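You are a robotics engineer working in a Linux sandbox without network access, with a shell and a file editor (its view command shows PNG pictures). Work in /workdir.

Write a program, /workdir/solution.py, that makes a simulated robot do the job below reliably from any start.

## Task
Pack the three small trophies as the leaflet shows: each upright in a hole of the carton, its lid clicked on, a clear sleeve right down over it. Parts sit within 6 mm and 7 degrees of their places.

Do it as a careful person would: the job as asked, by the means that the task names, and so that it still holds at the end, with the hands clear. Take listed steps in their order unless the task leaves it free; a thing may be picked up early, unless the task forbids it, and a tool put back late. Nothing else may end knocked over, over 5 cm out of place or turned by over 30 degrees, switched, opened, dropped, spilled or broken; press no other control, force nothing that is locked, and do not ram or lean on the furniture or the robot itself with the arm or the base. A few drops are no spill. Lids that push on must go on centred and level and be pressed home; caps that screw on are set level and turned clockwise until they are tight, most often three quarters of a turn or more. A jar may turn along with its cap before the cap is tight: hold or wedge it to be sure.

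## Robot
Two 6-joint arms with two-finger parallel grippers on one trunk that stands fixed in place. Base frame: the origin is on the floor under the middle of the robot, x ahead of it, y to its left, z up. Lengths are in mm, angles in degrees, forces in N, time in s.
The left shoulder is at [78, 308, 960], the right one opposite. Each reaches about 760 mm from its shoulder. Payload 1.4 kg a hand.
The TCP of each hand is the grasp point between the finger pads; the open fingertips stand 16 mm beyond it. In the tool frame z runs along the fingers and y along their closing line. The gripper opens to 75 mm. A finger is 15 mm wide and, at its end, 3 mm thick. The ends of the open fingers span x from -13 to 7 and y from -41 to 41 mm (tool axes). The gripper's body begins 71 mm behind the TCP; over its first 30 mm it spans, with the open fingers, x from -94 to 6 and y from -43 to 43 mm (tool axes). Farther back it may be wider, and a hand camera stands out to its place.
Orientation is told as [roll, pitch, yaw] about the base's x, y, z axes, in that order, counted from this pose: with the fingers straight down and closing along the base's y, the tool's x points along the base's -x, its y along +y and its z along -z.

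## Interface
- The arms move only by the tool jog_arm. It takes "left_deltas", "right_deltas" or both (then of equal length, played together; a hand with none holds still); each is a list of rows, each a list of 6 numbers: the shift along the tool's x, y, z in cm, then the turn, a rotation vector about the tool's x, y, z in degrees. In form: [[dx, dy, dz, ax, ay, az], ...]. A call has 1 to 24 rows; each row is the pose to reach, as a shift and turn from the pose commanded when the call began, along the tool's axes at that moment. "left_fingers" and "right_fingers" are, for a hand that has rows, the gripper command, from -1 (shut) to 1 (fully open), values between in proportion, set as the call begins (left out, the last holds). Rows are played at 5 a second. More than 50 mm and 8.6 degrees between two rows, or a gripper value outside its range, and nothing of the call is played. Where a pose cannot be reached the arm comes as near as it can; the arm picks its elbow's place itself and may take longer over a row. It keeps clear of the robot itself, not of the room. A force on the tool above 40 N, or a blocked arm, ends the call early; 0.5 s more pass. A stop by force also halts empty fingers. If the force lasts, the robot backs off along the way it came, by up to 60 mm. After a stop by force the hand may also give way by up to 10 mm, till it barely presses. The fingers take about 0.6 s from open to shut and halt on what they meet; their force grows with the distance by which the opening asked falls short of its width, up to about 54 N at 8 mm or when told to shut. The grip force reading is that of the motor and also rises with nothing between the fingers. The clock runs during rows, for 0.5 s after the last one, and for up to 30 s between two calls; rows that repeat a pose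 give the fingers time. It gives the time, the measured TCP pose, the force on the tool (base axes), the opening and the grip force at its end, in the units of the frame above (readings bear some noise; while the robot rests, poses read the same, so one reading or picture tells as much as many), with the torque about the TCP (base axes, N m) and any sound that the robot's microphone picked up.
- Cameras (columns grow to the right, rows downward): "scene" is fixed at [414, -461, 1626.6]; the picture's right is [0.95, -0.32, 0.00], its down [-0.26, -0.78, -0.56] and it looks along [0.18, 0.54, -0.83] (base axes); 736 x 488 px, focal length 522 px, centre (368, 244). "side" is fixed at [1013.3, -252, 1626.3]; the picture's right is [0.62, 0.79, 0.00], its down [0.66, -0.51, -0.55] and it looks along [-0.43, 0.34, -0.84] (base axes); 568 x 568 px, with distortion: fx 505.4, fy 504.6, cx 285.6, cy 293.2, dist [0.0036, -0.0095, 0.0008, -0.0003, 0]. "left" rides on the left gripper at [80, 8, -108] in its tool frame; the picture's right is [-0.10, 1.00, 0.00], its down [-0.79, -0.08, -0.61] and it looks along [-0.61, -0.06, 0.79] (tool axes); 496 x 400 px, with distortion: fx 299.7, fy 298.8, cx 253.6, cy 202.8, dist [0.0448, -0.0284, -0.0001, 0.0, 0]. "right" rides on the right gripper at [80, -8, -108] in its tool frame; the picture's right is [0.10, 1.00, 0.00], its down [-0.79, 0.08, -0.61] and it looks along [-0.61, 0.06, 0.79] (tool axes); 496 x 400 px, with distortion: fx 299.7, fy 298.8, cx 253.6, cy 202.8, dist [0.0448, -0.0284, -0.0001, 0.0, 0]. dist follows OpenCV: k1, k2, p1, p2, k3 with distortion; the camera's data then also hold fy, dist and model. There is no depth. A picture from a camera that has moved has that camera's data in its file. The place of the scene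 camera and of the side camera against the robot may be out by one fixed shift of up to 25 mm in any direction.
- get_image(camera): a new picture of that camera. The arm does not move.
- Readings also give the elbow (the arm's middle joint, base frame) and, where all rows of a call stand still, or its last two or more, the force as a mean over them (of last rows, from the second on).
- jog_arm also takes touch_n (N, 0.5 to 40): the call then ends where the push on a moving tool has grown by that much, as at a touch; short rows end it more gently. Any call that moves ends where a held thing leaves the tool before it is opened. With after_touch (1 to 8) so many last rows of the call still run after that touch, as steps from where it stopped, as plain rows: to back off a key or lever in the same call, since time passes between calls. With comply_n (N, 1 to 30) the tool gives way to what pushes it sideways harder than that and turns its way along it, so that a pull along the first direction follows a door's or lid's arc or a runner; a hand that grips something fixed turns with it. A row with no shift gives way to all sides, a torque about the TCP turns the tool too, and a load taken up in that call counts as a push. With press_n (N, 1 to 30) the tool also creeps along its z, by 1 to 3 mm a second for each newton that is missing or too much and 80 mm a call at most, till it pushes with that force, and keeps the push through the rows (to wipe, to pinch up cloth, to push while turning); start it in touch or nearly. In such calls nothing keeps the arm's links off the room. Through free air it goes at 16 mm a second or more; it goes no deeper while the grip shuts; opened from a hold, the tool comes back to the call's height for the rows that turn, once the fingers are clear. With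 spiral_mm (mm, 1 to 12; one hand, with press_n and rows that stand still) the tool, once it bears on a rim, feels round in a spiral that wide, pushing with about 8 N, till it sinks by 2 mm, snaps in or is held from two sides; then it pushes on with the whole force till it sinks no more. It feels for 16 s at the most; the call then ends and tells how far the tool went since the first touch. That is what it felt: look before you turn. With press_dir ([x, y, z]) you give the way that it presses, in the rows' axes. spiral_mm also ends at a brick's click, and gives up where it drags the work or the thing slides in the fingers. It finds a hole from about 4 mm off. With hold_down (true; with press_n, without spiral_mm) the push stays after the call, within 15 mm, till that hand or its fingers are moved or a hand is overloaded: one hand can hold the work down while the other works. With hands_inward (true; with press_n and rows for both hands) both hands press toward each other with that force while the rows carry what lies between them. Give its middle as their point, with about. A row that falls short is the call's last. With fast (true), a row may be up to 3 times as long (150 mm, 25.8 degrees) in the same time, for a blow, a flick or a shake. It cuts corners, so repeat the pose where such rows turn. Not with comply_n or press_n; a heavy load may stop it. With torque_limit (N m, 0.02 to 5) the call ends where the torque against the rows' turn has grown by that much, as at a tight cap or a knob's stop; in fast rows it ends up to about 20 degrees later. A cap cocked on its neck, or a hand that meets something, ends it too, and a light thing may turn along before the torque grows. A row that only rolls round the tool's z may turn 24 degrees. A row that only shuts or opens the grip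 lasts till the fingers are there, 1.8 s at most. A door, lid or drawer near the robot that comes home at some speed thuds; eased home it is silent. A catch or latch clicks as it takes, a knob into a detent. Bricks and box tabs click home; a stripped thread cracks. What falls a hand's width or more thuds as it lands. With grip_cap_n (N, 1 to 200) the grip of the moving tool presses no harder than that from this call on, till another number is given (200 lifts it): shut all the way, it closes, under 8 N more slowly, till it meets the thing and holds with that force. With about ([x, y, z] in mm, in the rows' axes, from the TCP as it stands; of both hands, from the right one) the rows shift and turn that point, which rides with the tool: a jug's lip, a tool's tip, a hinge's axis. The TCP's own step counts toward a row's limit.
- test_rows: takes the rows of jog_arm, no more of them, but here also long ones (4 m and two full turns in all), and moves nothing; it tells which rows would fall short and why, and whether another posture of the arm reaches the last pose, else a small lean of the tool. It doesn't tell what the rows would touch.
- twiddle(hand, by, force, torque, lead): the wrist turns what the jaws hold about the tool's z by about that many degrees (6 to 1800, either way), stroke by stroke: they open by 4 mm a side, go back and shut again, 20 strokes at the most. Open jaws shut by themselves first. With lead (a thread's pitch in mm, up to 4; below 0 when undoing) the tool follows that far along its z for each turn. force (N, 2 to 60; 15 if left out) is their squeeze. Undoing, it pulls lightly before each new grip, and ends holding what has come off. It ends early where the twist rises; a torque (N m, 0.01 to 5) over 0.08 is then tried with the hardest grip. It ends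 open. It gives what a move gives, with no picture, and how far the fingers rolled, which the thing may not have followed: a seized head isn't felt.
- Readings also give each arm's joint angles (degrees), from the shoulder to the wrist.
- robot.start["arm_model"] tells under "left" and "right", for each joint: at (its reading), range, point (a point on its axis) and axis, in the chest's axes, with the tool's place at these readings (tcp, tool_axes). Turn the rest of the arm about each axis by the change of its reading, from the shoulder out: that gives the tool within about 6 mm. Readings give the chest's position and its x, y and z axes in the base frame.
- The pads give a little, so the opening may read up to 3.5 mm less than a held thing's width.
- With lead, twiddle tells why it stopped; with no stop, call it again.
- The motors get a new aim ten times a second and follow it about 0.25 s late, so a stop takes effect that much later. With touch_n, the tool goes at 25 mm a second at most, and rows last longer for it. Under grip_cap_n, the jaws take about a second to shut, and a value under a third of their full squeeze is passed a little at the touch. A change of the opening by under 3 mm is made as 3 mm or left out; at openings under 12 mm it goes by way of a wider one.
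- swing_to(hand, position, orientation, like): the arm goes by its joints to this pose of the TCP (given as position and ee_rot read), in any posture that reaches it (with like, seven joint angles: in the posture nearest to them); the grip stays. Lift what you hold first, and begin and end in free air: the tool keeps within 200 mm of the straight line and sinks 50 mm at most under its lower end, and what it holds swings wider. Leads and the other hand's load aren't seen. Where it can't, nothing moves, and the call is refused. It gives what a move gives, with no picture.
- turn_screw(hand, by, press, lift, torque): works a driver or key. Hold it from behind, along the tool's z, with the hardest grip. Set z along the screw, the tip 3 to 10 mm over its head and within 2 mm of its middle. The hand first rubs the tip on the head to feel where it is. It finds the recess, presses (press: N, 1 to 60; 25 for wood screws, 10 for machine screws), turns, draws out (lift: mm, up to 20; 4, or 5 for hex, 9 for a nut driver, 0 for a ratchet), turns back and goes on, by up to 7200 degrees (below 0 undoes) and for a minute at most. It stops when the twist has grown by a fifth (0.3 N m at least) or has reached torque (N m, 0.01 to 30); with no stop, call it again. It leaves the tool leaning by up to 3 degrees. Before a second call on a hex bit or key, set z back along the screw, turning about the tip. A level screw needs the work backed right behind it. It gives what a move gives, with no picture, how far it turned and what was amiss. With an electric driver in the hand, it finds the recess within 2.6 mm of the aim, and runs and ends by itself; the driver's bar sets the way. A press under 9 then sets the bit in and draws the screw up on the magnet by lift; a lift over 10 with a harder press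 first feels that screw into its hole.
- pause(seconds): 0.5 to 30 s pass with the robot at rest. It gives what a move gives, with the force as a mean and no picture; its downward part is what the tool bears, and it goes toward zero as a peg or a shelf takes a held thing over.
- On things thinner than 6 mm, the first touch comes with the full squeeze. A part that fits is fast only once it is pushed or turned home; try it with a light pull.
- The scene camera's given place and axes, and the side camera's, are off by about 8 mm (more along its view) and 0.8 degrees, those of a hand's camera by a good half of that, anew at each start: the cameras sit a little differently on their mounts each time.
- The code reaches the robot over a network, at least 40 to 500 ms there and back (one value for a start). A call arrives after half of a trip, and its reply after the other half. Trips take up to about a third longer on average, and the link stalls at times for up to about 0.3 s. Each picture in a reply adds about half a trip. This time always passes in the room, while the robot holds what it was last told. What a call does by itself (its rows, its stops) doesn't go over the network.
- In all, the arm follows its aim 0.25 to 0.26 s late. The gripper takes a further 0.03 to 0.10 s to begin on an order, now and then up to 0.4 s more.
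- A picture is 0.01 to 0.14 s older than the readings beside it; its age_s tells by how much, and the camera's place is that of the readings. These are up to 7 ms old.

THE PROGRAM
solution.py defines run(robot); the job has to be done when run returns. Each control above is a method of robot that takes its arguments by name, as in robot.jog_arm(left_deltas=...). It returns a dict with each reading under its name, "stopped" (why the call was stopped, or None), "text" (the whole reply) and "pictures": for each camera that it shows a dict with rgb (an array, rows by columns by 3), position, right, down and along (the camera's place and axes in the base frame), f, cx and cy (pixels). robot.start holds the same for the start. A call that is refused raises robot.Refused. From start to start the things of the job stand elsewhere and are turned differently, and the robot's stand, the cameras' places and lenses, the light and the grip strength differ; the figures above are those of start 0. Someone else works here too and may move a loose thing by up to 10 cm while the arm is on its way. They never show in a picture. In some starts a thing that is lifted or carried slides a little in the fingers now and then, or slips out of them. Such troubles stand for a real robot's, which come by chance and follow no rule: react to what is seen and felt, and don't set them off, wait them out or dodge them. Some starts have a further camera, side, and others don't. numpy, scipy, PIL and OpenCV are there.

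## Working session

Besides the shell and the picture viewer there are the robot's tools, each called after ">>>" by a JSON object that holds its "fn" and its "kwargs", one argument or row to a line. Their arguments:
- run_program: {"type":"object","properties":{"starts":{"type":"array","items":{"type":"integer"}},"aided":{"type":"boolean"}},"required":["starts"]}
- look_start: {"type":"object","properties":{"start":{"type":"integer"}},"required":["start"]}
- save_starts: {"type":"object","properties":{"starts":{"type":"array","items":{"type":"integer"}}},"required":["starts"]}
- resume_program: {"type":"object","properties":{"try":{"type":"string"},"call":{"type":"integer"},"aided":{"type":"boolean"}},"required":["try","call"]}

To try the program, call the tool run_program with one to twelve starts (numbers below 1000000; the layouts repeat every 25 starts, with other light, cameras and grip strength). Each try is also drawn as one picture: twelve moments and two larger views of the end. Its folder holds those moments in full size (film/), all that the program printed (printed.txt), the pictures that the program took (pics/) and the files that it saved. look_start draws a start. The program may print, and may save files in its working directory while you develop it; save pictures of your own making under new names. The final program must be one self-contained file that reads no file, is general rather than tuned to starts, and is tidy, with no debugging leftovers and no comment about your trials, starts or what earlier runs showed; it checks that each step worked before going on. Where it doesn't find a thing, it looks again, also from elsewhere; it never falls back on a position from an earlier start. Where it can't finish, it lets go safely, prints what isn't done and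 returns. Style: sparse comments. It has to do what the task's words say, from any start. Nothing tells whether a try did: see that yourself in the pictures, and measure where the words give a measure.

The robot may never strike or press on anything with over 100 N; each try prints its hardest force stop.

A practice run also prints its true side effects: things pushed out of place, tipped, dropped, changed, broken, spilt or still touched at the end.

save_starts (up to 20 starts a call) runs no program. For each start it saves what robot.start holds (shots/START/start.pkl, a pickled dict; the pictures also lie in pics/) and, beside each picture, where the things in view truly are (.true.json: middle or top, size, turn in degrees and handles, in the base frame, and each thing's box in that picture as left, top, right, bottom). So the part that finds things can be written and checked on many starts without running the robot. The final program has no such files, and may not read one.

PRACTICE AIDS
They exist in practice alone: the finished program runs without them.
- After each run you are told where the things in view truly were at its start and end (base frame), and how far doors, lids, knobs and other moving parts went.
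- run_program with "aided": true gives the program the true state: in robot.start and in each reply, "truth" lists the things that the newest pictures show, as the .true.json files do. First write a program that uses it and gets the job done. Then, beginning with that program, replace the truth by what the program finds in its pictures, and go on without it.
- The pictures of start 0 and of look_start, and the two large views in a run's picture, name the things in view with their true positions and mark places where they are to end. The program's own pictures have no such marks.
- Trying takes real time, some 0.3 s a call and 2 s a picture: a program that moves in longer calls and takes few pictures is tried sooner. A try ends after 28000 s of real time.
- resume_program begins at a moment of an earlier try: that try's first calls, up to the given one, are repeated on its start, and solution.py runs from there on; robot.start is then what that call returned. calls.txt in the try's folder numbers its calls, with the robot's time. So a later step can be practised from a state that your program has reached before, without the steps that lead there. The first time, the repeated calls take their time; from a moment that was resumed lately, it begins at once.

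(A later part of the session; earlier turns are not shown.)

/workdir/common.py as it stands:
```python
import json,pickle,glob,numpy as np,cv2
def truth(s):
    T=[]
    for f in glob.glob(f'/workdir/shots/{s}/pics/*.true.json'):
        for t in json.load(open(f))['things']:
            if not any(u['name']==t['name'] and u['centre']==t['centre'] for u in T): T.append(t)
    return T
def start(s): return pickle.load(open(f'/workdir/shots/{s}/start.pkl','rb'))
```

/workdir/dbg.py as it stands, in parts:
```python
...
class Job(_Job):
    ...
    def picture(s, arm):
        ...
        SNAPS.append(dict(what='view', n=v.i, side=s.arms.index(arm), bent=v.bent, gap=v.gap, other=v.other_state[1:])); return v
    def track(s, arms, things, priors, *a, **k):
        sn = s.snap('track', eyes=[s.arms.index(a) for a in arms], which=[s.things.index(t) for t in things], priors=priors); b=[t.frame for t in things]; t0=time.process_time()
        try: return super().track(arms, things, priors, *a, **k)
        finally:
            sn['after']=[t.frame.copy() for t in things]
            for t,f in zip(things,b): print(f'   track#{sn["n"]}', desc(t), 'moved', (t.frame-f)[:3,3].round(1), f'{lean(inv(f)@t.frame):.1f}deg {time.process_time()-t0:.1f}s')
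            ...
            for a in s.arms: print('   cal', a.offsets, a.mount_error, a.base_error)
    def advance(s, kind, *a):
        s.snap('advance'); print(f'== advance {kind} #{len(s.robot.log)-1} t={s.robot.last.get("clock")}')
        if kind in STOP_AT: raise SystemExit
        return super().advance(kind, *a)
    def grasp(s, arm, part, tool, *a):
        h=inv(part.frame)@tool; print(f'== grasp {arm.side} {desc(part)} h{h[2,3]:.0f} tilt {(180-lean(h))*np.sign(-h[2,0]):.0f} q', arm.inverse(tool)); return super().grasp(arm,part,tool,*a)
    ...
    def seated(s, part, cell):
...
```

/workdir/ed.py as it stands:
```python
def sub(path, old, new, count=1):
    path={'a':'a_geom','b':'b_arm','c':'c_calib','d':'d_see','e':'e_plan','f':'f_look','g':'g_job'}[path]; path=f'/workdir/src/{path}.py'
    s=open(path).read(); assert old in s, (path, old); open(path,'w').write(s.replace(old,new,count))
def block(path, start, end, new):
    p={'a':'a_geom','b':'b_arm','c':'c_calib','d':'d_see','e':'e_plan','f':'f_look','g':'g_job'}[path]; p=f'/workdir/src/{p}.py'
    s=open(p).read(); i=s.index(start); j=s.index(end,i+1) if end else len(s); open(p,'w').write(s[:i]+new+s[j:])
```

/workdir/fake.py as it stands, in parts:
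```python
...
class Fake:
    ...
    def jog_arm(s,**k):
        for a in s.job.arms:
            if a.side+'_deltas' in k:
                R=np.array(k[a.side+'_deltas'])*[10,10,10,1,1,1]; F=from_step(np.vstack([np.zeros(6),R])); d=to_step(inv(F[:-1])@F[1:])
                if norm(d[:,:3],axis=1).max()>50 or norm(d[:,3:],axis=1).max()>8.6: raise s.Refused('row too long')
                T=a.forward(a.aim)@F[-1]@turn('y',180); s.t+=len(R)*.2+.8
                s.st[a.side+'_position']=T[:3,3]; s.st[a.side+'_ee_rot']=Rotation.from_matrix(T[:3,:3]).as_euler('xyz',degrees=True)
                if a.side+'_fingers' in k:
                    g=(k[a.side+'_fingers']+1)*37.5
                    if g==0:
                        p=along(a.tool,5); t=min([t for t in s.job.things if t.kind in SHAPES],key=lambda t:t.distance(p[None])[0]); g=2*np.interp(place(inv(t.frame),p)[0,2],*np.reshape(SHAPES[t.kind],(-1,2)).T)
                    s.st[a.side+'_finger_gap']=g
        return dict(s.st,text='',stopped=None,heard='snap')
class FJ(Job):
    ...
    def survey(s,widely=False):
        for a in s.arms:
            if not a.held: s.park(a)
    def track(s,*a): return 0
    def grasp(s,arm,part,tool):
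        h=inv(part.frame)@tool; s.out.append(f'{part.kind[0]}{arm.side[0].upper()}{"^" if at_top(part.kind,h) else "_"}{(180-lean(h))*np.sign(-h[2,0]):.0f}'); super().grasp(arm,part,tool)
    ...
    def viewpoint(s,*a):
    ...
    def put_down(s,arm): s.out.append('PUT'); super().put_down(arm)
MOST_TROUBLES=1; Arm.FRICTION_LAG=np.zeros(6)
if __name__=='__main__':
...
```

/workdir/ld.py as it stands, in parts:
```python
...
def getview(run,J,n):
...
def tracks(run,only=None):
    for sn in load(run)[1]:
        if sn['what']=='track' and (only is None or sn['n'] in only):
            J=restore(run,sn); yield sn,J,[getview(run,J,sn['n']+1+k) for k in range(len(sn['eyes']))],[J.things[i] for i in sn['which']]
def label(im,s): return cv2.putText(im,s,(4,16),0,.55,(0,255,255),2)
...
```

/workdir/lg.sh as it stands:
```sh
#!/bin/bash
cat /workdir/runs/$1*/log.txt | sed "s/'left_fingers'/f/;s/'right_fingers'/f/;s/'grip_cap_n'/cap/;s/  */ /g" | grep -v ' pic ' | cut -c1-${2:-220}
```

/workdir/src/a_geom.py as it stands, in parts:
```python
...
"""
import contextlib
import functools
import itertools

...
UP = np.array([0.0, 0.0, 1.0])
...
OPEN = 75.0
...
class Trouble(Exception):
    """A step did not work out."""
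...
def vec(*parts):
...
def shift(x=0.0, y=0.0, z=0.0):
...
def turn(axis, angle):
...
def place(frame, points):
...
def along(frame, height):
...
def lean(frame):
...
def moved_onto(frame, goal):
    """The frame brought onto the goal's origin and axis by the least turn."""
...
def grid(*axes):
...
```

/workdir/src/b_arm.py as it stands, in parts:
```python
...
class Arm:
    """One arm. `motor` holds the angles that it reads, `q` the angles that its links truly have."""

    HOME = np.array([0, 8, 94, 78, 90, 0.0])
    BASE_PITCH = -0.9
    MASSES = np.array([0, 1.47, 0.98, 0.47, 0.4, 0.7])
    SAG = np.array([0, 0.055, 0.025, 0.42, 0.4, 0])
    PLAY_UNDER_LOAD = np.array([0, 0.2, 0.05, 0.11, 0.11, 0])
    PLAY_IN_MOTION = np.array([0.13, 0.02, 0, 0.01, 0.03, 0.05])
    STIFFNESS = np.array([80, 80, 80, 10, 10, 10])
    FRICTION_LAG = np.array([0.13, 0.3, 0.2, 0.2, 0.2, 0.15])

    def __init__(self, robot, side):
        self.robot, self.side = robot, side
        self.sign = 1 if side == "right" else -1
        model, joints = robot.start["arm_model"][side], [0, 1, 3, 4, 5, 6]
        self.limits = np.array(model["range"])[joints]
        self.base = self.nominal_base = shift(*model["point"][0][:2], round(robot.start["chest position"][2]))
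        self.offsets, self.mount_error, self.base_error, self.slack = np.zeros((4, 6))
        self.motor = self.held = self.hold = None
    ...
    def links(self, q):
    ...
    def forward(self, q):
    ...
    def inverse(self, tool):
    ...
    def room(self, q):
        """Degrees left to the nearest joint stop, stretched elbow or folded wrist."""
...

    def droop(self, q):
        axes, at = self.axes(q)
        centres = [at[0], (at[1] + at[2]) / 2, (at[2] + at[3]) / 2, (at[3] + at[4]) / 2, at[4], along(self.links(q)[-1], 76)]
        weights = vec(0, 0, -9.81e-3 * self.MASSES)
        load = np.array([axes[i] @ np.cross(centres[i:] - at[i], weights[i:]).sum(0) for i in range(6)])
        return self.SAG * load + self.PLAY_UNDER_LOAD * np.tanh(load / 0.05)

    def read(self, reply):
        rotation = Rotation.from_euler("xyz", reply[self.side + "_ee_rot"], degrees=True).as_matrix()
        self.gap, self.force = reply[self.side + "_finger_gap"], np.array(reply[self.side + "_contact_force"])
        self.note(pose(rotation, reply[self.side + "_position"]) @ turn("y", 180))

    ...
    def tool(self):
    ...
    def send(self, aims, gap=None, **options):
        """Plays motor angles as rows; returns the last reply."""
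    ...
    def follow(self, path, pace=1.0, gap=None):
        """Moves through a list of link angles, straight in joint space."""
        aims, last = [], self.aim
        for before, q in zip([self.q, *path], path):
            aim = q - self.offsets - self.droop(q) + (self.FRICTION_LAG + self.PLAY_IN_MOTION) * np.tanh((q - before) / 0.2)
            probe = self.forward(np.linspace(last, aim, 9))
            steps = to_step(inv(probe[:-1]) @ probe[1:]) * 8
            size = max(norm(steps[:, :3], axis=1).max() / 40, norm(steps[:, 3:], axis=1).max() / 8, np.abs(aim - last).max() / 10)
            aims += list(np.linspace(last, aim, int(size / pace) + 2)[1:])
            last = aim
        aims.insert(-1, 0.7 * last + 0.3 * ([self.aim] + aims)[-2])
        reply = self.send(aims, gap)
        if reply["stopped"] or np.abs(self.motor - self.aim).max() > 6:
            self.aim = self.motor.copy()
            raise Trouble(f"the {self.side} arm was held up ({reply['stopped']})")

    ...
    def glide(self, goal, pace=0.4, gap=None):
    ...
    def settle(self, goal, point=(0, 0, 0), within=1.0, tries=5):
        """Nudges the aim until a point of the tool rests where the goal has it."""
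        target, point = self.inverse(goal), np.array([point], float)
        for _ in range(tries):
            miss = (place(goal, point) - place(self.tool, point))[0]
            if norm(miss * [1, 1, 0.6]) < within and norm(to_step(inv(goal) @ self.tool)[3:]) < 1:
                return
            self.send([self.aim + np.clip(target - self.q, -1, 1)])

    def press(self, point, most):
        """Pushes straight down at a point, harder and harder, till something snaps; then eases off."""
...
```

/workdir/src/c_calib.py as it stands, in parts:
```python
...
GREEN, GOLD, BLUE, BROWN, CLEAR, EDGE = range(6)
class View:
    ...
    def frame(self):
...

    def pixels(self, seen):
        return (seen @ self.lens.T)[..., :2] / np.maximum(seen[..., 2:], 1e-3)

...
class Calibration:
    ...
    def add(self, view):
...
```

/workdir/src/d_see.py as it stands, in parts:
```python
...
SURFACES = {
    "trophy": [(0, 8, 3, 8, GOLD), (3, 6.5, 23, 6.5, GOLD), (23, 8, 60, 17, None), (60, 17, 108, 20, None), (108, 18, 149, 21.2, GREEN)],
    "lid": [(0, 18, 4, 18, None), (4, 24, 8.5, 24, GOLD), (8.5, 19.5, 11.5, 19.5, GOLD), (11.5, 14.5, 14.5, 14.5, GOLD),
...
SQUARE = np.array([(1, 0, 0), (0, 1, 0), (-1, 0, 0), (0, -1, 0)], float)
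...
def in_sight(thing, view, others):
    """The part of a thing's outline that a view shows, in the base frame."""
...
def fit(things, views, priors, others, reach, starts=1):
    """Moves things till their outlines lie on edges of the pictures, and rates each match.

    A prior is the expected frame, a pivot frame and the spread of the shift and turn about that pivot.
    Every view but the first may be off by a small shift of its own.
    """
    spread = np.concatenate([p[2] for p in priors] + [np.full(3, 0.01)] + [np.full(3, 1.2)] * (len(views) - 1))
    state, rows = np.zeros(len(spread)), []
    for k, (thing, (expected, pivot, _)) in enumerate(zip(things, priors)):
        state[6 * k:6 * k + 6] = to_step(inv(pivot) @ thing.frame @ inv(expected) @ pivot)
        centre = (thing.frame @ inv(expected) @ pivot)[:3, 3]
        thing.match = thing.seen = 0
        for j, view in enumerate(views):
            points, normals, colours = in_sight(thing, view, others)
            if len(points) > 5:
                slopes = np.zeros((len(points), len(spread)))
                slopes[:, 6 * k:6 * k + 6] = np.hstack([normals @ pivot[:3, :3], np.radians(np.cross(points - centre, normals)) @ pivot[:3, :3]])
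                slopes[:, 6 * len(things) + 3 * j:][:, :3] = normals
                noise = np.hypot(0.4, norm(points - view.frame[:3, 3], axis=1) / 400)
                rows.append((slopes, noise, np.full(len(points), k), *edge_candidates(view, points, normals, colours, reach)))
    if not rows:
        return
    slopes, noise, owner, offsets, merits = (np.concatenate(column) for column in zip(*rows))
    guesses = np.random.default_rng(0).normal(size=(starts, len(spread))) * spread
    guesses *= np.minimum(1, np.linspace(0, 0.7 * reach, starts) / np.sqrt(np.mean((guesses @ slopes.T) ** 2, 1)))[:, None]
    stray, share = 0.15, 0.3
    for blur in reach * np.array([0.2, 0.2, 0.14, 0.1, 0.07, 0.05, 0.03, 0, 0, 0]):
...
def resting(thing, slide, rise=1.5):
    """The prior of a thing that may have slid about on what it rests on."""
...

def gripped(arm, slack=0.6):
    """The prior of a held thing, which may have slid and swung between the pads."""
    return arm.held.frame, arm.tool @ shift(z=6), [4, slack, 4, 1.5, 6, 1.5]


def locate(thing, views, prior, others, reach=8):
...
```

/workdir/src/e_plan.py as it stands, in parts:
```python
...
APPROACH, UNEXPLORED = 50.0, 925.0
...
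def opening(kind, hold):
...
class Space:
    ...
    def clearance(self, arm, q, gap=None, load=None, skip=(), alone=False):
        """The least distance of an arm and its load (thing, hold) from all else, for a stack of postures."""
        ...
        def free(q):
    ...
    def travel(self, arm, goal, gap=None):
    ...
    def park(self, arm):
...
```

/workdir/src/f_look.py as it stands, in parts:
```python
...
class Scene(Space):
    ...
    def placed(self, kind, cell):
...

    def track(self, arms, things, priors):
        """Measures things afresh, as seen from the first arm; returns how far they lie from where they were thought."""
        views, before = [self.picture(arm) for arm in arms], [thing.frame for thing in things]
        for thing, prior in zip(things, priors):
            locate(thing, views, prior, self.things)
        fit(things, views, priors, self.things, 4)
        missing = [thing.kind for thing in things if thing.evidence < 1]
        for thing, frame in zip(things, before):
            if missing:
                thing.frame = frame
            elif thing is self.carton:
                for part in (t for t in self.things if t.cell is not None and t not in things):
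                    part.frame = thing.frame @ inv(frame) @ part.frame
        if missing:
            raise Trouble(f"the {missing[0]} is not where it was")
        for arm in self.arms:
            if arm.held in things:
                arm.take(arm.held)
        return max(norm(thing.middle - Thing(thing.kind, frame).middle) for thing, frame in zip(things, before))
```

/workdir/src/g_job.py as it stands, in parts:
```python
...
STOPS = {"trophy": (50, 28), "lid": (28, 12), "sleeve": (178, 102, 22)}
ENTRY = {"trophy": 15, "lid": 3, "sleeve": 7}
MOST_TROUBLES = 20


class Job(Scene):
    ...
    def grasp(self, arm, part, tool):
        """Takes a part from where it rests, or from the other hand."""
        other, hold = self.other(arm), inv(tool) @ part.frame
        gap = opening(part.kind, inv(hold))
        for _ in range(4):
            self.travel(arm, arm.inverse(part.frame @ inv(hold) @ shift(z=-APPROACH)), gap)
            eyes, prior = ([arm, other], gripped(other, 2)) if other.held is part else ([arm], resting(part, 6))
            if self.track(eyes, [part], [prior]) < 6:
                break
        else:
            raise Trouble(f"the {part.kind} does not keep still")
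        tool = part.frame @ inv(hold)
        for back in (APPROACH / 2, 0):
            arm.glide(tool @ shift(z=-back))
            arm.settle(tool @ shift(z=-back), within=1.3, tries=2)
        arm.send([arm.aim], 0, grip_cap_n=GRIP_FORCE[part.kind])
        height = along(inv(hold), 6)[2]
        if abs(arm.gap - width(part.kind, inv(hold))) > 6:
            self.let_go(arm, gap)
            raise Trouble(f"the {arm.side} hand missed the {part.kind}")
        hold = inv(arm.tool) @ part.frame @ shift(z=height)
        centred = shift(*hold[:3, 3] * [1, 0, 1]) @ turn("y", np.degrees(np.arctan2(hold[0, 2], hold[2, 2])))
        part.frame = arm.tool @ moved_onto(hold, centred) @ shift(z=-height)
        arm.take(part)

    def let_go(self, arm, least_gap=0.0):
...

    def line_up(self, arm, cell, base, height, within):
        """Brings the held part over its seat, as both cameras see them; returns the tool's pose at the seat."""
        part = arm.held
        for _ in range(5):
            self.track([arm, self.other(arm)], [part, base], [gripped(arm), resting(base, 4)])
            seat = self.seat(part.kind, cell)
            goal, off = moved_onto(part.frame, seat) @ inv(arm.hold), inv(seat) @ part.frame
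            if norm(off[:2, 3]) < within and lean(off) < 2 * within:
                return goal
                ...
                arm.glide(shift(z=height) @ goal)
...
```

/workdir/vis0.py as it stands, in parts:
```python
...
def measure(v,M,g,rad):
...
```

```bash
cd /workdir && cat > /tmp/e.py <<'EOF'
from ed import *
sub('a','import contextlib\n','import contextlib\nimport copy\n')
sub('b','    FRICTION_LAG = np.array([0.13, 0.3, 0.2, 0.2, 0.2, 0.15])\n','    FRICTION_LAG = np.array([0.15, 0.1, 0.2, 0.14, 0.19, 0.2])\n    LAG_UNDER_LOAD = np.array([0, 0.03, 0, 0.06, 0.2, 0])\n')
block('b','    def droop(self, q):','    def read(','''    def load(self, q):
        axes, at = self.axes(q)
        centres = [at[0], (at[1] + at[2]) / 2, (at[2] + at[3]) / 2, (at[3] + at[4]) / 2, at[4], along(self.links(q)[-1], 76)]
        weights = vec(0, 0, -9.81e-3 * self.MASSES)
        return np.array([axes[i] @ np.cross(centres[i:] - at[i], weights[i:]).sum(0) for i in range(6)])

    def droop(self, q):
        load = self.load(q)
        return self.SAG * load + self.PLAY_UNDER_LOAD * np.tanh(load / 0.05)

    def aim_for(self, q, before):
        lag = self.FRICTION_LAG + self.LAG_UNDER_LOAD * np.abs(self.load(q)) + self.PLAY_IN_MOTION
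        return q - self.offsets - self.droop(q) + lag * np.tanh((q - before) / 0.3)

''')
sub('b','aim = q - self.offsets - self.droop(q) + (self.FRICTION_LAG + self.PLAY_IN_MOTION) * np.tanh((q - before) / 0.2)','aim = self.aim_for(q, before)')
sub('b','''            self.send([self.aim + np.clip(target - self.q, -1, 1)])
''','''            error, fresh = target - self.q, self.aim_for(target, self.q) - self.aim
            self.send([self.aim + np.clip(np.where(fresh * error > error ** 2, (fresh + error) / 2, error), -1.2, 1.2)])
''')
sub('c','''    def pixels(self, seen):''','''    def imagined(self, q, gap):
        """A stand-in for the view from another posture, good for telling what would be in sight."""
        view, other = copy.copy(self), self.other_state[0]
        view.bent, view.gap, view.other_state = q - self.arm.offsets, gap, (other, other.bent, other.gap)
        view.cached = None, None, view.free(2).astype(np.float32)
        return view

    def pixels(self, seen):''')
sub('d','''    Every view but the first may be off by a small shift of its own.
    """
    spread = np.concatenate([p[2] for p in priors] + [np.full(3, 0.01)] + [np.full(3, 1.2)] * (len(views) - 1))
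''','''    Every view but the first may be off by a small shift of its own, and in each an outline may look a little wider.
    """
    swells = [0.6] * len(things)
    spread = np.concatenate([p[2] for p in priors] + [[0.01] * 3 + swells] + [[1.2] * 3 + swells] * (len(views) - 1))
''')
sub('d','''                slopes[:, 6 * len(things) + 3 * j:][:, :3] = normals
''','''                own = slopes[:, 6 * len(things) + (3 + len(things)) * j:]
                own[:, :3], own[:, 3 + k] = normals, 1
''')
sub('d','(3, 6.5, 23, 6.5, GOLD), (23, 8, 60, 17, None)','(3, 6.5, 22, 6.5, GOLD), (22, 8, 26, 8, GOLD), (26, 8, 60, 17, None)')
sub('d','''def gripped(arm, slack=0.6):
    """The prior of a held thing, which may have slid and swung between the pads."""
    return arm.held.frame, arm.tool @ shift(z=6), [4, slack, 4, 1.5, 6, 1.5]
''','''def gripped(arm, slack=0.6):
    """The prior of a held thing, which may have slid and swung but stays midway between the pads."""
    centre = along(arm.hold, along(inv(arm.hold), 6)[2])
    return arm.tool @ shift(y=-centre[1]) @ arm.hold, arm.tool @ shift(z=6), [4, slack, 4, 1.5, 6, 1.5]
''')
sub('f','''    def track(self, arms, things, priors):
        """Measures things afresh, as seen from the first arm; returns how far they lie from where they were thought."""
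        views, before = [self.picture(arm) for arm in arms], [thing.frame for thing in things]
''','''    def watch(self, arm, posts=()):
        """Pictures of what an arm is doing: its own, and the other hand's from where it stands and from its other posts."""
        watcher = self.other(arm)
        views = [self.picture(watcher)]
        for q in [q for q in posts if np.abs(q - watcher.q).max() > 3]:
            with contextlib.suppress(NoWay):
                self.travel(watcher, q, OPEN)
                views.append(self.picture(watcher))
        return [self.picture(arm), *views]

    def track(self, views, things, priors):
        """Measures things afresh, as seen from the first view; returns how far they lie from where they were thought."""
        before = [thing.frame for thing in things]
''')
block('g','    def grasp(','        tool = part.frame @ inv(hold)\n','''    def look_post(self, arm, part, tool, gap):
        """A posture just short of a grasp from which the part shows well."""
        pitch, back = grid([0, -15, 15, -30, 30, -45, 45], [APPROACH, APPROACH + 30])
        q = arm.inverse(tool @ turn("y", pitch) @ shift(z=-back))
        able = [0, *np.flatnonzero((arm.room(q) > 3) & (self.clearance(arm, q, gap) > 15))]
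        shown = [len(in_sight(part, self.last_view[arm].imagined(q[i], gap), self.things)[0]) for i in able]
        return q[able][np.argmax(np.minimum(shown, 60) - (np.abs(pitch) / 4 + back / 5)[able])]

    def grasp(self, arm, part, tool):
        """Takes a part from where it rests, or from the other hand."""
        other, hold = self.other(arm), inv(tool) @ part.frame
        gap = opening(part.kind, inv(hold))
        for _ in range(4):
            self.travel(arm, self.look_post(arm, part, part.frame @ inv(hold), gap), gap)
            views, prior = (self.watch(arm), gripped(other, 2)) if other.held is part else ([self.picture(arm)], resting(part, 6))
            if self.track(views, [part], [prior]) < 6:
                break
        else:
            raise Trouble(f"the {part.kind} does not keep still")
''')
sub('g','''        tool = part.frame @ inv(hold)
        for back''','''        tool = part.frame @ inv(hold)
        if lean(inv(tool) @ arm.tool) > 8:
            self.travel(arm, arm.inverse(tool @ shift(z=-APPROACH)))
        for back''')
block('g','    def line_up(','    def advance(','''    def line_up(self, arm, cell, measure, height, within):
        """Brings the held part over its seat, as the cameras see them; returns the tool's pose at the seat."""
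        part = arm.held
        for _ in range(5):
            surprise = measure()
            seat = self.seat(part.kind, cell)
            goal, off = moved_onto(part.frame, seat) @ inv(arm.hold), inv(seat) @ part.frame
            if norm(off[:2, 3]) > 4 or lean(off) > 2:
                arm.glide(shift(z=height) @ goal)
            arm.settle(shift(z=height) @ goal, arm.hold[:3, 3], 0.7 * within)
            if surprise < 5 and norm(off[:2, 3]) < 2 * within and lean(off) < 2 * within:
                return goal
        raise Trouble(f"the {part.kind} will not line up")

    def lower(self, arm, cell, measure):
        part = arm.held
        stops, entry = STOPS[part.kind], ENTRY[part.kind]
        for height, lower in zip(stops, stops[1:]):
            arm.glide(shift(z=lower) @ self.line_up(arm, cell, measure, height, 3))
        goal = self.line_up(arm, cell, measure, stops[-1], 1.5)
        for height in np.linspace(stops[-1], entry, 5)[1:]:
            arm.settle(shift(z=height) @ goal, arm.hold[:3, 3], 1.2, 2)
        if (inv(self.seat(part.kind, cell)) @ part.frame)[2, 3] > entry + 4:
            raise Trouble(f"the {part.kind} does not go in")
        if part.kind == "lid":
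            if not arm.press(part.frame[:3, 3], 22):
                raise Trouble("the lid does not click")
            self.clicked.add(cell)
        else:
            arm.glide(shift(z=-1) @ goal, 0.2)
            if (inv(self.seat(part.kind, cell)) @ part.frame)[2, 3] > 5:
                raise Trouble(f"the {part.kind} does not go right down")

    def watch_posts(self, arm, cell, tool):
        """Two postures from which the other hand sees the held part go into its seat."""
        part, watcher = arm.held, self.other(arm)
        heights, radius, distance, elevation = WATCHED[part.kind]
        points = place(self.seat(part.kind, cell), np.vstack([radius * SQUARE + z * UP for z in heights]))
        busy = arm.inverse(np.array([*shift(z=STOPS[part.kind][::-1]) @ tool, tool, tool @ shift(z=-APPROACH)]))
        own, eyes, posts = [part] + [t for t in self.things if t.cell == cell], [(tool @ arm.mount)[:3, 3]], []
        for _ in range(2):
            q = self.viewpoint(self.last_view[watcher], points, distance, elevation, eyes, own, busy)
            if q is not None:
                posts.append(q)
                eyes = [(watcher.forward(q) @ watcher.mount)[:3, 3]]
        return posts

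    def set_in(self, arm, cell, tool):
        """Sets the held part in its place while the other hand watches."""
        part, watcher = arm.held, self.other(arm)
        base, hover = self.placed("trophy", cell) if part.kind == "lid" else self.carton, shift(z=STOPS[part.kind][0]) @ tool
        self.park(watcher)
        self.travel(arm, arm.inverse(hover))
        posts = self.watch_posts(arm, cell, tool)
        if posts:
            self.travel(watcher, posts[0], OPEN)
        try:
            self.lower(arm, cell, lambda: self.track(self.watch(arm, posts), [part, base], [gripped(arm), resting(base, 4)]))
        except Trouble:
            arm.glide(shift(z=max(hover[2, 3] - arm.tool[2, 3], 5)) @ arm.tool)
            raise
        part.cell, part.frame = cell, moved_onto(part.frame, self.seat(part.kind, cell))
        self.let_go(arm)
        self.track(self.watch(arm, posts), [part, base], [resting(part, 1.5, 5), resting(base, 3)])
        if not self.seated(part, cell):
            self.clicked -= {cell} if part.kind == "lid" else set()
            raise Trouble(f"the {part.kind} did not stay in its place")

''')
sub('g','MOST_TROUBLES = 20\n','''# What the other hand looks at meanwhile: heights over the seat, radius, and from what distance and elevation.
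WATCHED = {"trophy": ((35, 70, 140), 25, 220, 45), "lid": ((-15, 25), 22, 160, 30), "sleeve": ((15, 25, 160), 36, 260, 35)}
MOST_TROUBLES = 20
''')
s=open('dbg.py').read()
s=s.replace("def track(s, arms, things","def track(s, views, things").replace("eyes=[s.arms.index(a) for a in arms]","views=[v.i for v in views]").replace("super().track(arms,","super().track(views,"); open('dbg.py','w').write(s)
s=open('ld.py').read()
s=s.replace("[getview(run,J,sn['n']+1+k) for k in range(len(sn['eyes']))]","[getview(run,J,n) for n in sn.get('views') or [sn['n']+1+k for k in range(len(sn['eyes']))]]"); open('ld.py','w').write(s)
s=open('fake.py').read()
s=s.replace("Arm.FRICTION_LAG=np.zeros(6)","Arm.FRICTION_LAG=Arm.LAG_UNDER_LOAD=np.zeros(6)").replace("            if not a.held: s.park(a)\n","            if not a.held: s.park(a)\n        s.tray_top=12\n"); open('fake.py','w').write(s)
EOF
PYTHONPATH=. python3 /tmp/e.py; python3 fake.py "[0,2]"; ./build.sh dev.py dbg.py opt.py
```

```text
0  tL^-55>0 !the trophy will not line up.>0 !the trophy will not line up. FAIL too much went wrong 244s 4
2 FAIL the left arm was held up (None) 10s 0
```

```bash
cd /workdir && sed -i "s/T=a.forward(a.aim)@F\[-1\]/T=a.nominal_base@inv(a.base)@a.forward(a.aim)@F[-1]/" fake.py && python3 fake.py "[0,2]"
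```

```text
0  tL^-55>0 !the trophy will not line up.>0 !the trophy will not line up. FAIL too much went wrong 213s 4
2  tL^90>2 !the trophy will not line up.>2 !the trophy will not line up. FAIL too much went wrong 141s 6
```

>>> {"fn": "run_program", "kwargs": {
  "starts": [0,13,2],
  "aided": true
}}

```text
start 0: the program ran to its end; ended at 944 s after 495 calls; force stops 0; side effects: none; picture: runs/021_start0/film.png
truly, at the start (base frame, mm): three-cell carton middle [548.0, 45.0, 763.0], turned -86.0 degrees; small trophy middle [554.0, 432.0, 773.0], turned 173.0 degrees; clear sleeve middle [528.0, -245.0, 828.0], turned -83.0 degrees; small trophy middle [559.0, 351.0, 773.0], turned 10.0 degrees; clear sleeve middle [630.0, -234.0, 828.0], turned -83.0 degrees; small trophy middle [559.0, 270.0, 773.0], turned -170.0 degrees; clear sleeve middle [731.0, -222.0, 828.0], turned -83.0 degrees; small lid middle [530.0, -153.0, 767.0], turned -83.0 degrees; small lid middle [619.0, -142.0, 767.0], turned -83.0 degrees; small lid middle [709.0, -132.0, 767.0], turned -83.0 degrees; champion plate middle [472.0, 575.0, 779.0], turned -85.0 degrees; slotted block middle [472.0, 575.0, 759.0], turned -85.0 degrees; small crate middle [558.0, 351.0, 774.0], turned -88.0 degrees; two-handled cup middle [573.0, 573.0, 780.0], turned -85.0 degrees; sleeve tray middle [625.0, -194.0, 750.0], turned -83.0 degrees; knobbed lid middle [487.0, 696.0, 763.0], turned -85.0 degrees
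truly, at the end (base frame, mm): three-cell carton middle [549.0, 47.0, 763.0], turned -86.0 degrees; small trophy middle [552.0, -30.0, 823.0], turned 125.0 degrees; clear sleeve middle [553.0, -33.0, 850.0], turned -62.0 degrees; small trophy middle [544.0, 132.0, 823.0], turned 87.0 degrees; clear sleeve middle [544.0, 127.0, 850.0], turned -62.0 degrees; small trophy middle [553.0, 50.0, 823.0], turned 43.0 degrees; clear sleeve middle [731.0, -222.0, 828.0], turned -83.0 degrees; small lid middle [549.0, 47.0, 910.0], turned -66.0 degrees; small lid middle [554.0, -34.0, 910.0], turned -45.0 degrees; small lid middle [544.0, 127.0, 910.0], turned -44.0 degrees; small crate middle [558.0, 351.0, 774.0], turned -88.0 degrees; champion plate middle [472.0, 575.0, 779.0], turned -85.0 degrees; slotted block middle [472.0, 575.0, 759.0], turned -85.0 degrees; two-handled cup middle [573.0, 573.0, 780.0], turned -85.0 degrees
Trying again: the trophy is not where it was.
Trying again: the trophy is not where it was.
Trying again: the carton is not where it was.
Giving up: too much went wrong.
Not done: sleeve in cell 2.

start 13: the program ran to its end; ended at 753 s after 424 calls; force stops 0; side effects: cell carton on the floor; small cup on the floor; small lid on the floor; small sleeve on the floor; small cup on the floor; small lid on the floor; picture: runs/021_start13/film.png
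truly, at the start (base frame, mm): three-cell carton middle [385.0, 1.0, 757.0], turned -93.0 degrees; small trophy middle [431.0, 394.0, 767.0], turned 168.0 degrees; clear sleeve middle [355.0, -279.0, 822.0], turned -89.0 degrees; small trophy middle [429.0, 313.0, 767.0], turned 5.0 degrees; clear sleeve middle [457.0, -277.0, 822.0], turned -89.0 degrees; small trophy middle [422.0, 232.0, 767.0], turned -175.0 degrees; clear sleeve middle [559.0, -275.0, 822.0], turned -89.0 degrees; small lid middle [365.0, -187.0, 761.0], turned -89.0 degrees; small lid middle [455.0, -185.0, 761.0], turned -89.0 degrees; small lid middle [545.0, -184.0, 761.0], turned -89.0 degrees; small crate middle [428.0, 313.0, 768.0], turned -93.0 degrees; champion plate middle [363.0, 543.0, 773.0], turned -90.0 degrees; slotted block middle [363.0, 543.0, 753.0], turned -90.0 degrees; two-handled cup middle [463.0, 534.0, 774.0], turned -90.0 degrees; sleeve tray middle [456.0, -237.0, 744.0], turned -89.0 degrees; folded yellow t-shirt middle [484.0, -487.0, 790.0], turned -90.0 degrees
truly, at the end (base frame, mm): three-cell carton middle [365.0, 85.0, 17.0], turned -136.0 degrees; small trophy middle [395.0, -50.0, 12.0], turned -100.0 degrees; clear sleeve middle [461.0, -314.0, 35.0], turned -32.0 degrees; small trophy middle [743.0, 34.0, 13.0], turned -124.0 degrees; clear sleeve middle [373.0, -365.0, 1030.0], turned -104.0 degrees; small trophy middle [413.0, -144.0, 19.0], turned 175.0 degrees; clear sleeve middle [583.0, -330.0, 822.0], turned -83.0 degrees; small lid middle [671.0, 82.0, 23.0], turned 67.0 degrees; small lid middle [495.0, -174.0, 23.0], turned -107.0 degrees; small lid middle [481.0, -66.0, 23.0], turned 73.0 degrees; small crate middle [428.0, 313.0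, 768.0], turned -93.0 degrees; folded yellow t-shirt middle [485.0, -490.0, 790.0], turned -87.0 degrees; folded yellow t-shirt middle [492.0, -482.0, 769.0], turned -86.0 degrees; champion plate middle [363.0, 543.0, 773.0], turned -90.0 degrees; sleeve tray middle [477.0, -302.0, 744.0], turned -84.0 degrees; two-handled cup middle [463.0, 534.0, 774.0], turned -90.0 degrees
Trying again: the trophy is not where it was.
Trying again: the sleeve is not where it was.
Trying again: the sleeve is not where it was.
Giving up: too much went wrong.
Not done: sleeve in cell 1, sleeve in cell 2, sleeve in cell 3.

start 2: the program ran to its end; ended at 1011 s after 561 calls; force stops 0; side effects: small sleeve is still touched; picture: runs/021_start2/film.png
truly, at the start (base frame, mm): three-cell carton middle [447.0, 318.0, 768.0], turned -50.0 degrees; small trophy middle [187.0, 608.0, 778.0], turned -148.0 degrees; clear sleeve middle [594.0, 62.0, 833.0], turned -46.0 degrees; small trophy middle [241.0, 548.0, 778.0], turned 49.0 degrees; clear sleeve middle [668.0, 132.0, 833.0], turned -46.0 degrees; small trophy middle [292.0, 484.0, 778.0], turned -131.0 degrees; clear sleeve middle [742.0, 203.0, 833.0], turned -46.0 degrees; small lid middle [539.0, 136.0, 772.0], turned -46.0 degrees; small lid middle [604.0, 199.0, 772.0], turned -46.0 degrees; small lid middle [669.0, 261.0, 772.0], turned -46.0 degrees; small crate middle [240.0, 547.0, 779.0], turned -50.0 degrees; sleeve tray middle [640.0, 161.0, 755.0], turned -46.0 degrees
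truly, at the end (base frame, mm): three-cell carton middle [446.0, 316.0, 768.0], turned -51.0 degrees; small trophy middle [446.0, 320.0, 827.0], turned 72.0 degrees; clear sleeve middle [395.0, 377.0, 855.0], turned -14.0 degrees; small trophy middle [393.0, 373.0, 827.0], turned -105.0 degrees; clear sleeve middle [443.0, 316.0, 855.0], turned -74.0 degrees; small trophy middle [634.0, 63.0, 829.0], turned 71.0 degrees; clear sleeve middle [607.0, 59.0, 945.0], turned -79.0 degrees; small lid middle [444.0, 316.0, 915.0], turned -31.0 degrees; small lid middle [586.0, 58.0, 902.0], turned -116.0 degrees; small lid middle [395.0, 378.0, 915.0], turned -8.0 degrees; sleeve tray middle [641.0, 161.0, 755.0], turned -46.0 degrees; folded yellow t-shirt middle [784.0, -25.0, 801.0], turned -47.0 degrees; folded yellow t-shirt middle [786.0, -15.0, 780.0], turned -46.0 degrees; folded yellow t-shirt middle [785.0, -27.0, 759.0], turned -49.0 degrees
Trying again: the lid is not where it was.
Trying again: the left arm was held up (None).
Trying again: the sleeve is not where it was.
Giving up: too much went wrong.
Not done: sleeve in cell 3.
```

```bash
cd /workdir && ./lg.sh 021_start13 190 | sed -n '/== advance sleeve/,$p' | sed 's/\[ /[/g' | head -90
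```

```text
== advance sleeve #354 t=None
 #355 t=622.5 l 19 p [362.6, 360.2, 1112.6] F [1.6, 0.9, 2.2] gap 74.6 0.1 
== grasp right sleeve [456. -277.6 741.4] ax[0. 0. 1.] m0.41 n648 e6.7 h152 tilt 35 q [3.17 8.72 119.47 17.69 90.51 0.33]
 #356 t=625.6 r 11 {f: 1.0} p [424.3, -278.1, 936.8] F [3.5, -0.8, 1.3] gap 74.6 0.0 
 track#357 sleeve [454.5 -278.2 741.5] ax[-0. 0. 1.] m0.34 n89 e1.8 moved [-1.5 -0.5 0.1] 0.1deg 0.1s
 #358 t=627.4 r 3 p [437.0, -278.4, 915.4] F [-1.6, -0.6, 0.7] gap 74.6 0.0 
 #359 t=628.3 r 1 p [439.5, -277.8, 918.6] F [-1.1, -0.1, -2.7] gap 74.6 0.1 
 #360 t=629.8 r 4 p [452.2, -278.2, 897.4] F [-0.5, 0.4, 0.9] gap 74.6 0.0 
 #361 t=631.0 r 1 {cap: 10, f: -1.0} p [452.6, -278.7, 897.1] F [-2.1, 0.3, -0.9] gap 72.6 10.2 
 #362 t=632.7 r 5 p [450.9, -277.3, 934.4] F [-0.4, 0.4, -1.9] gap 72.6 10.7 
== advance sleeve #362 t=632.7
== set_in right cell 2 q [34.47 6.53 116.35 23.92 91.25 3.58]
 #363 t=637.4 r 15 p [381.4, -77.2, 1094.1] F [-2.6, -1.9, -2.5] gap 72.6 10.3 
 #364 t=640.6 l 11 {f: 1.0} p [293.4, 85.2, 976.1] F [1.0, 0.5, 1.6] gap 74.6 0.2 
 #366 t=646.1 l 21 {f: 1.0} p [470.3, 4.3, 903.7] F [-5.2, 1.3, -0.2] gap 74.6 0.0 
 track#368 sleeve [379.4 -79. 938. ] ax[0.03 0.01 1. ] m0.46 n183 e4.2 moved [1.4 1.3 -0.4] 0.0deg 0.2s
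 track#368 carton [382.9 1.1 736.6] ax[0.02 0. 1. ] m0.58 n193 e5.0 moved [-2.4 0. -0.2] 0.3deg 0.2s
 #369 t=649.5 r 9 p [377.4, -80.4, 1018.6] F [1.5, 0.8, 1.0] gap 72.6 10.9 
 #371 t=654.9 l 21 {f: 1.0} p [292.4, 85.8, 976.5] F [2.3, -0.6, 0.3] gap 74.6 0.0 
 track#373 sleeve [376.9 -79.9 862. ] ax[0.02 -0. 1. ] m0.58 n219 e6.4 moved [-0.1 1.1 -0.3] 0.4deg 0.2s
 track#373 carton [384. 1.3 736.8] ax[0.01 0. 1. ] m0.59 n184 e5.1 moved [1.1 0.2 0.2] 0.3deg 0.2s
 #374 t=657.0 r 2 p [376.7, -79.4, 1018.4] F [0.9, -1.2, 0.3] gap 72.6 10.3 
 #375 t=657.9 r 1 p [378.4, -79.3, 1021.5] F [-1.3, 0.1, -2.1] gap 72.6 10.8 
 #376 t=660.3 r 8 p [375.9, -79.4, 939.6] F [0.2, -0.7, 3.7] gap 72.6 10.7 
 #378 t=665.8 l 21 {f: 1.0} p [470.9, 5.2, 903.3] F [-5.4, 1.2, 1.5] gap 74.6 0.0 
 track#380 sleeve [380.7 -78.6 783. ] ax[0. -0.01 1. ] m0.44 n244 e4.6 moved [2.1 0.9 -0.1] 0.7deg 0.3s
 track#380 carton [385.9 1.7 737. ] ax[0.01 0. 1. ] m0.53 n213 e4.5 moved [2. 0.4 0.2] 0.1deg 0.3s
 #381 t=667.7 r 1 p [375.6, -80.2, 936.6] F [-1.9, -1.3, -2.6] gap 72.6 10.7 
 #382 t=668.7 r 1 p [378.3, -78.9, 941.1] F [-0.5, 0.7, 0.1] gap 72.6 11.1 
 #383 t=669.6 r 1 p [378.3, -79.5, 937.4] F [-5.1, -3.1, -2.0] gap 72.6 10.5 
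 #384 t=670.5 r 1 p [377.2, -79.2, 933.8] F [1.3, 0.5, 1.5] gap 72.6 11.4 
 #385 t=671.5 r 1 p [377.2, -78.9, 928.4] F [-4.3, -2.5, -0.8] gap 72.6 10.7 
 #386 t=672.5 r 1 p [377.1, -79.5, 928.2] F [-2.2, -0.8, -0.3] gap 72.6 10.9 
 #387 t=673.4 r 1 p [377.6, -78.5, 926.9] F [2.7, 1.7, 1.1] gap 72.6 10.9 
 #388 t=674.7 r 3 p [377.6, -79.2, 918.7] F [-1.8, -0.7, 0.3] gap 72.6 10.8 
 #389 t=675.6 r 1 {f: 1.0} p [377.6, -79.1, 918.8] F [-1.9, -1.9, 1.2] gap 72.6 10.9 
 #390 t=677.6 r 6 p [355.1, -91.7, 959.8] F [0.6, 0.1, -1.6] gap 72.6 10.6 
 #392 t=683.0 l 21 {f: 1.0} p [294.7, 87.3, 974.8] F [2.8, -1.2, 0.2] gap 74.6 0.0 
 track#394 sleeve2 [381.4 -79.1 762.4] ax[0.01 0. 1. ] m0.10 n256 e-0.8 moved [0. 0. 0.] 0.0deg 0.3s
 track#394 carton [385.9 1.7 737. ] ax[0.01 0. 1. ] m0.54 n250 e5.1 moved [0. 0. 0.] 0.0deg 0.3s
Trying again: the sleeve is not where it was.
== survey () {'widely': False}
 #395 t=686.9 l 11 p [362.3, 361.4, 1112.4] F [2.0, 1.3, 3.6] gap 74.6 0.0 
 #396 t=689.7 r 10 p [363.8, -360.6, 1106.9] F [-1.0, 0.8, -2.9] gap 72.6 10.6 
 #397 t=692.1 l 8 {f: 1.0} p [400.8, 313.8, 919.7] F [-4.5, -0.5, 0.1] gap 74.6 0.0 
 #399 t=694.9 l 8 {f: 1.0} p [392.2, 252.2, 913.3] F [-3.1, 2.5, -0.1] gap 74.6 0.0 
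 #401 t=697.9 l 8 {f: 1.0} p [346.1, 86.8, 922.4] F [-8.1, 5.8, -2.2] gap 74.6 0.0 
 #403 t=702.8 l 18 {f: 1.0} p [456.4, 132.7, 881.6] F [1.4, 0.1, 0.7] gap 74.6 0.0 
 #405 t=709.0 l 24 {f: 1.0} p [384.3, -116.5, 1061.3] F [-2.2, 1.6, -1.9] gap 74.6 0.1 
 #406 t=710.4 l 3 {f: 1.0} p [388.3, -140.4, 1052.4] F [0.8, 0.6, 0.7] gap 74.6 0.1 
 #408 t=714.5 l 15 p [361.6, 360.0, 1112.0] F [0.0, -2.8, -0.4] gap 74.6 0.0 
 #409 t=718.3 r 15 {f: 1.0} p [391.6, -310.5, 1158.6] F [1.8, -0.4, 4.6] gap 72.6 11.2 
 #411 t=720.9 r 7 {f: 1.0} p [484.0, -372.7, 999.2] F [-9.7, 3.7, -3.9] gap 72.6 11.4 
 #413 t=723.7 r 8 {f: 1.0} p [238.7, -325.1, 991.9] F [2.6, 1.0, 3.0] gap 72.6 11.2 {'heard': 'thud, thud'}
 #415 t=727.5 r 13 {f: 1.0} p [437.3, -67.7, 1025.0] F [-6.5, -2.9, -2.3] gap 72.6 10.5 
 #417 t=732.5 r 19 {f: 1.0} p [320.2, -60.8, 962.2] F [-4.8, -6.7, -3.2] gap 72.6 10.8 
 #419 t=736.1 r 12 {f: 1.0} p [422.1, 19.5, 994.0] F [-5.3, 0.0, -0.6] gap 72.6 10.6 
 #421 t=740.0 r 14 p [364.0, -362.4, 1105.5] F [4.3, -3.2, 3.8] gap 72.6 10.8 
 crate [428.8 311.1 737.8] ax[0. 0. 1.] m0.65 n285 e2.6
 carton [384.3 -82.1 738.4] ax[-0. 0. 1.] m0.33 n853 e3.2
 trophy2 [393.3 -161.7 741.6] ax[-0.02 -0. 1. ] m0.61 n63 e3.6
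 trophy0 [373.1 -3.3 741.9] ax[-0.02 0.01 1. ] m0.58 n61 e3.3
 trophy1 [381.7 -80.1 741.7] ax[-0.01 -0.01 1. ] m0.64 n70 e4.0
 lid2 [389.9 -161.8 887.7] ax[-0.03 -0. 1. ] m0.62 n268 e7.5
 lid1 [380.1 -81.4 887.7] ax[-0.02 -0.01 1. ] m0.50 n270 e5.7
 lid0 [371.4 -2.5 887.7] ax[-0.02 0.01 1. ] m0.49 n269 e5.5
 sleeve [581.7 -329.5 741.4] ax[-0. 0. 1.] m0.42 n619 e6.8
 sleeve [378.8 -351.3 743.7] ax[0. -0. 1.] m0.27 n326 e2.2
 cal [0.55 0.51 -0.33 1.62 1.96 -2.23] [-1.14 -7.07 3.16 -0. 0.14 -0.13] [2.05 1.01 -0.16 -0.1 -0.05 -0. ]
 cal [0.76 -0.24 -0.52 1.68 3.18 3.17] [-2.62 3.83 -11.44 0.09 -0.26 -0.26] [-2.05 -1.01 0.16 0.11 0.05 0. ]
== advance sleeve #421 t=740.0
== grasp right sleeve [378.8 -351.3 743.7] ax[0. -0. 1.] m0.27 n326 e2.2 h152 tilt 30 q [-9.86 -3.44 129.35 25.07 89.82 -0.39]
 #422 t=750.4 r 6 {f: 1.0} p [354.4, -346.8, 941.8] F [2.0, 0.5, 1.5] gap 72.6 11.0 {'heard': 'thud, thud, thud, thud'}
 track#423 sleeve [378.8 -351.3 743.7] ax[0. -0. 1.] m0.18 n87 e0.3 moved [0. 0. 0.] 0.0deg 0.1s
Trying again: the sleeve is not where it was.
Giving up: too much went wrong.
 #424 t=752.7 r 6 p [363.0, -361.8, 1104.5] F [-4.2, -0.5, -6.3] gap 72.6 10.8 
Not done: sleeve in cell 1, sleeve in cell 2, sleeve in cell 3.
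```

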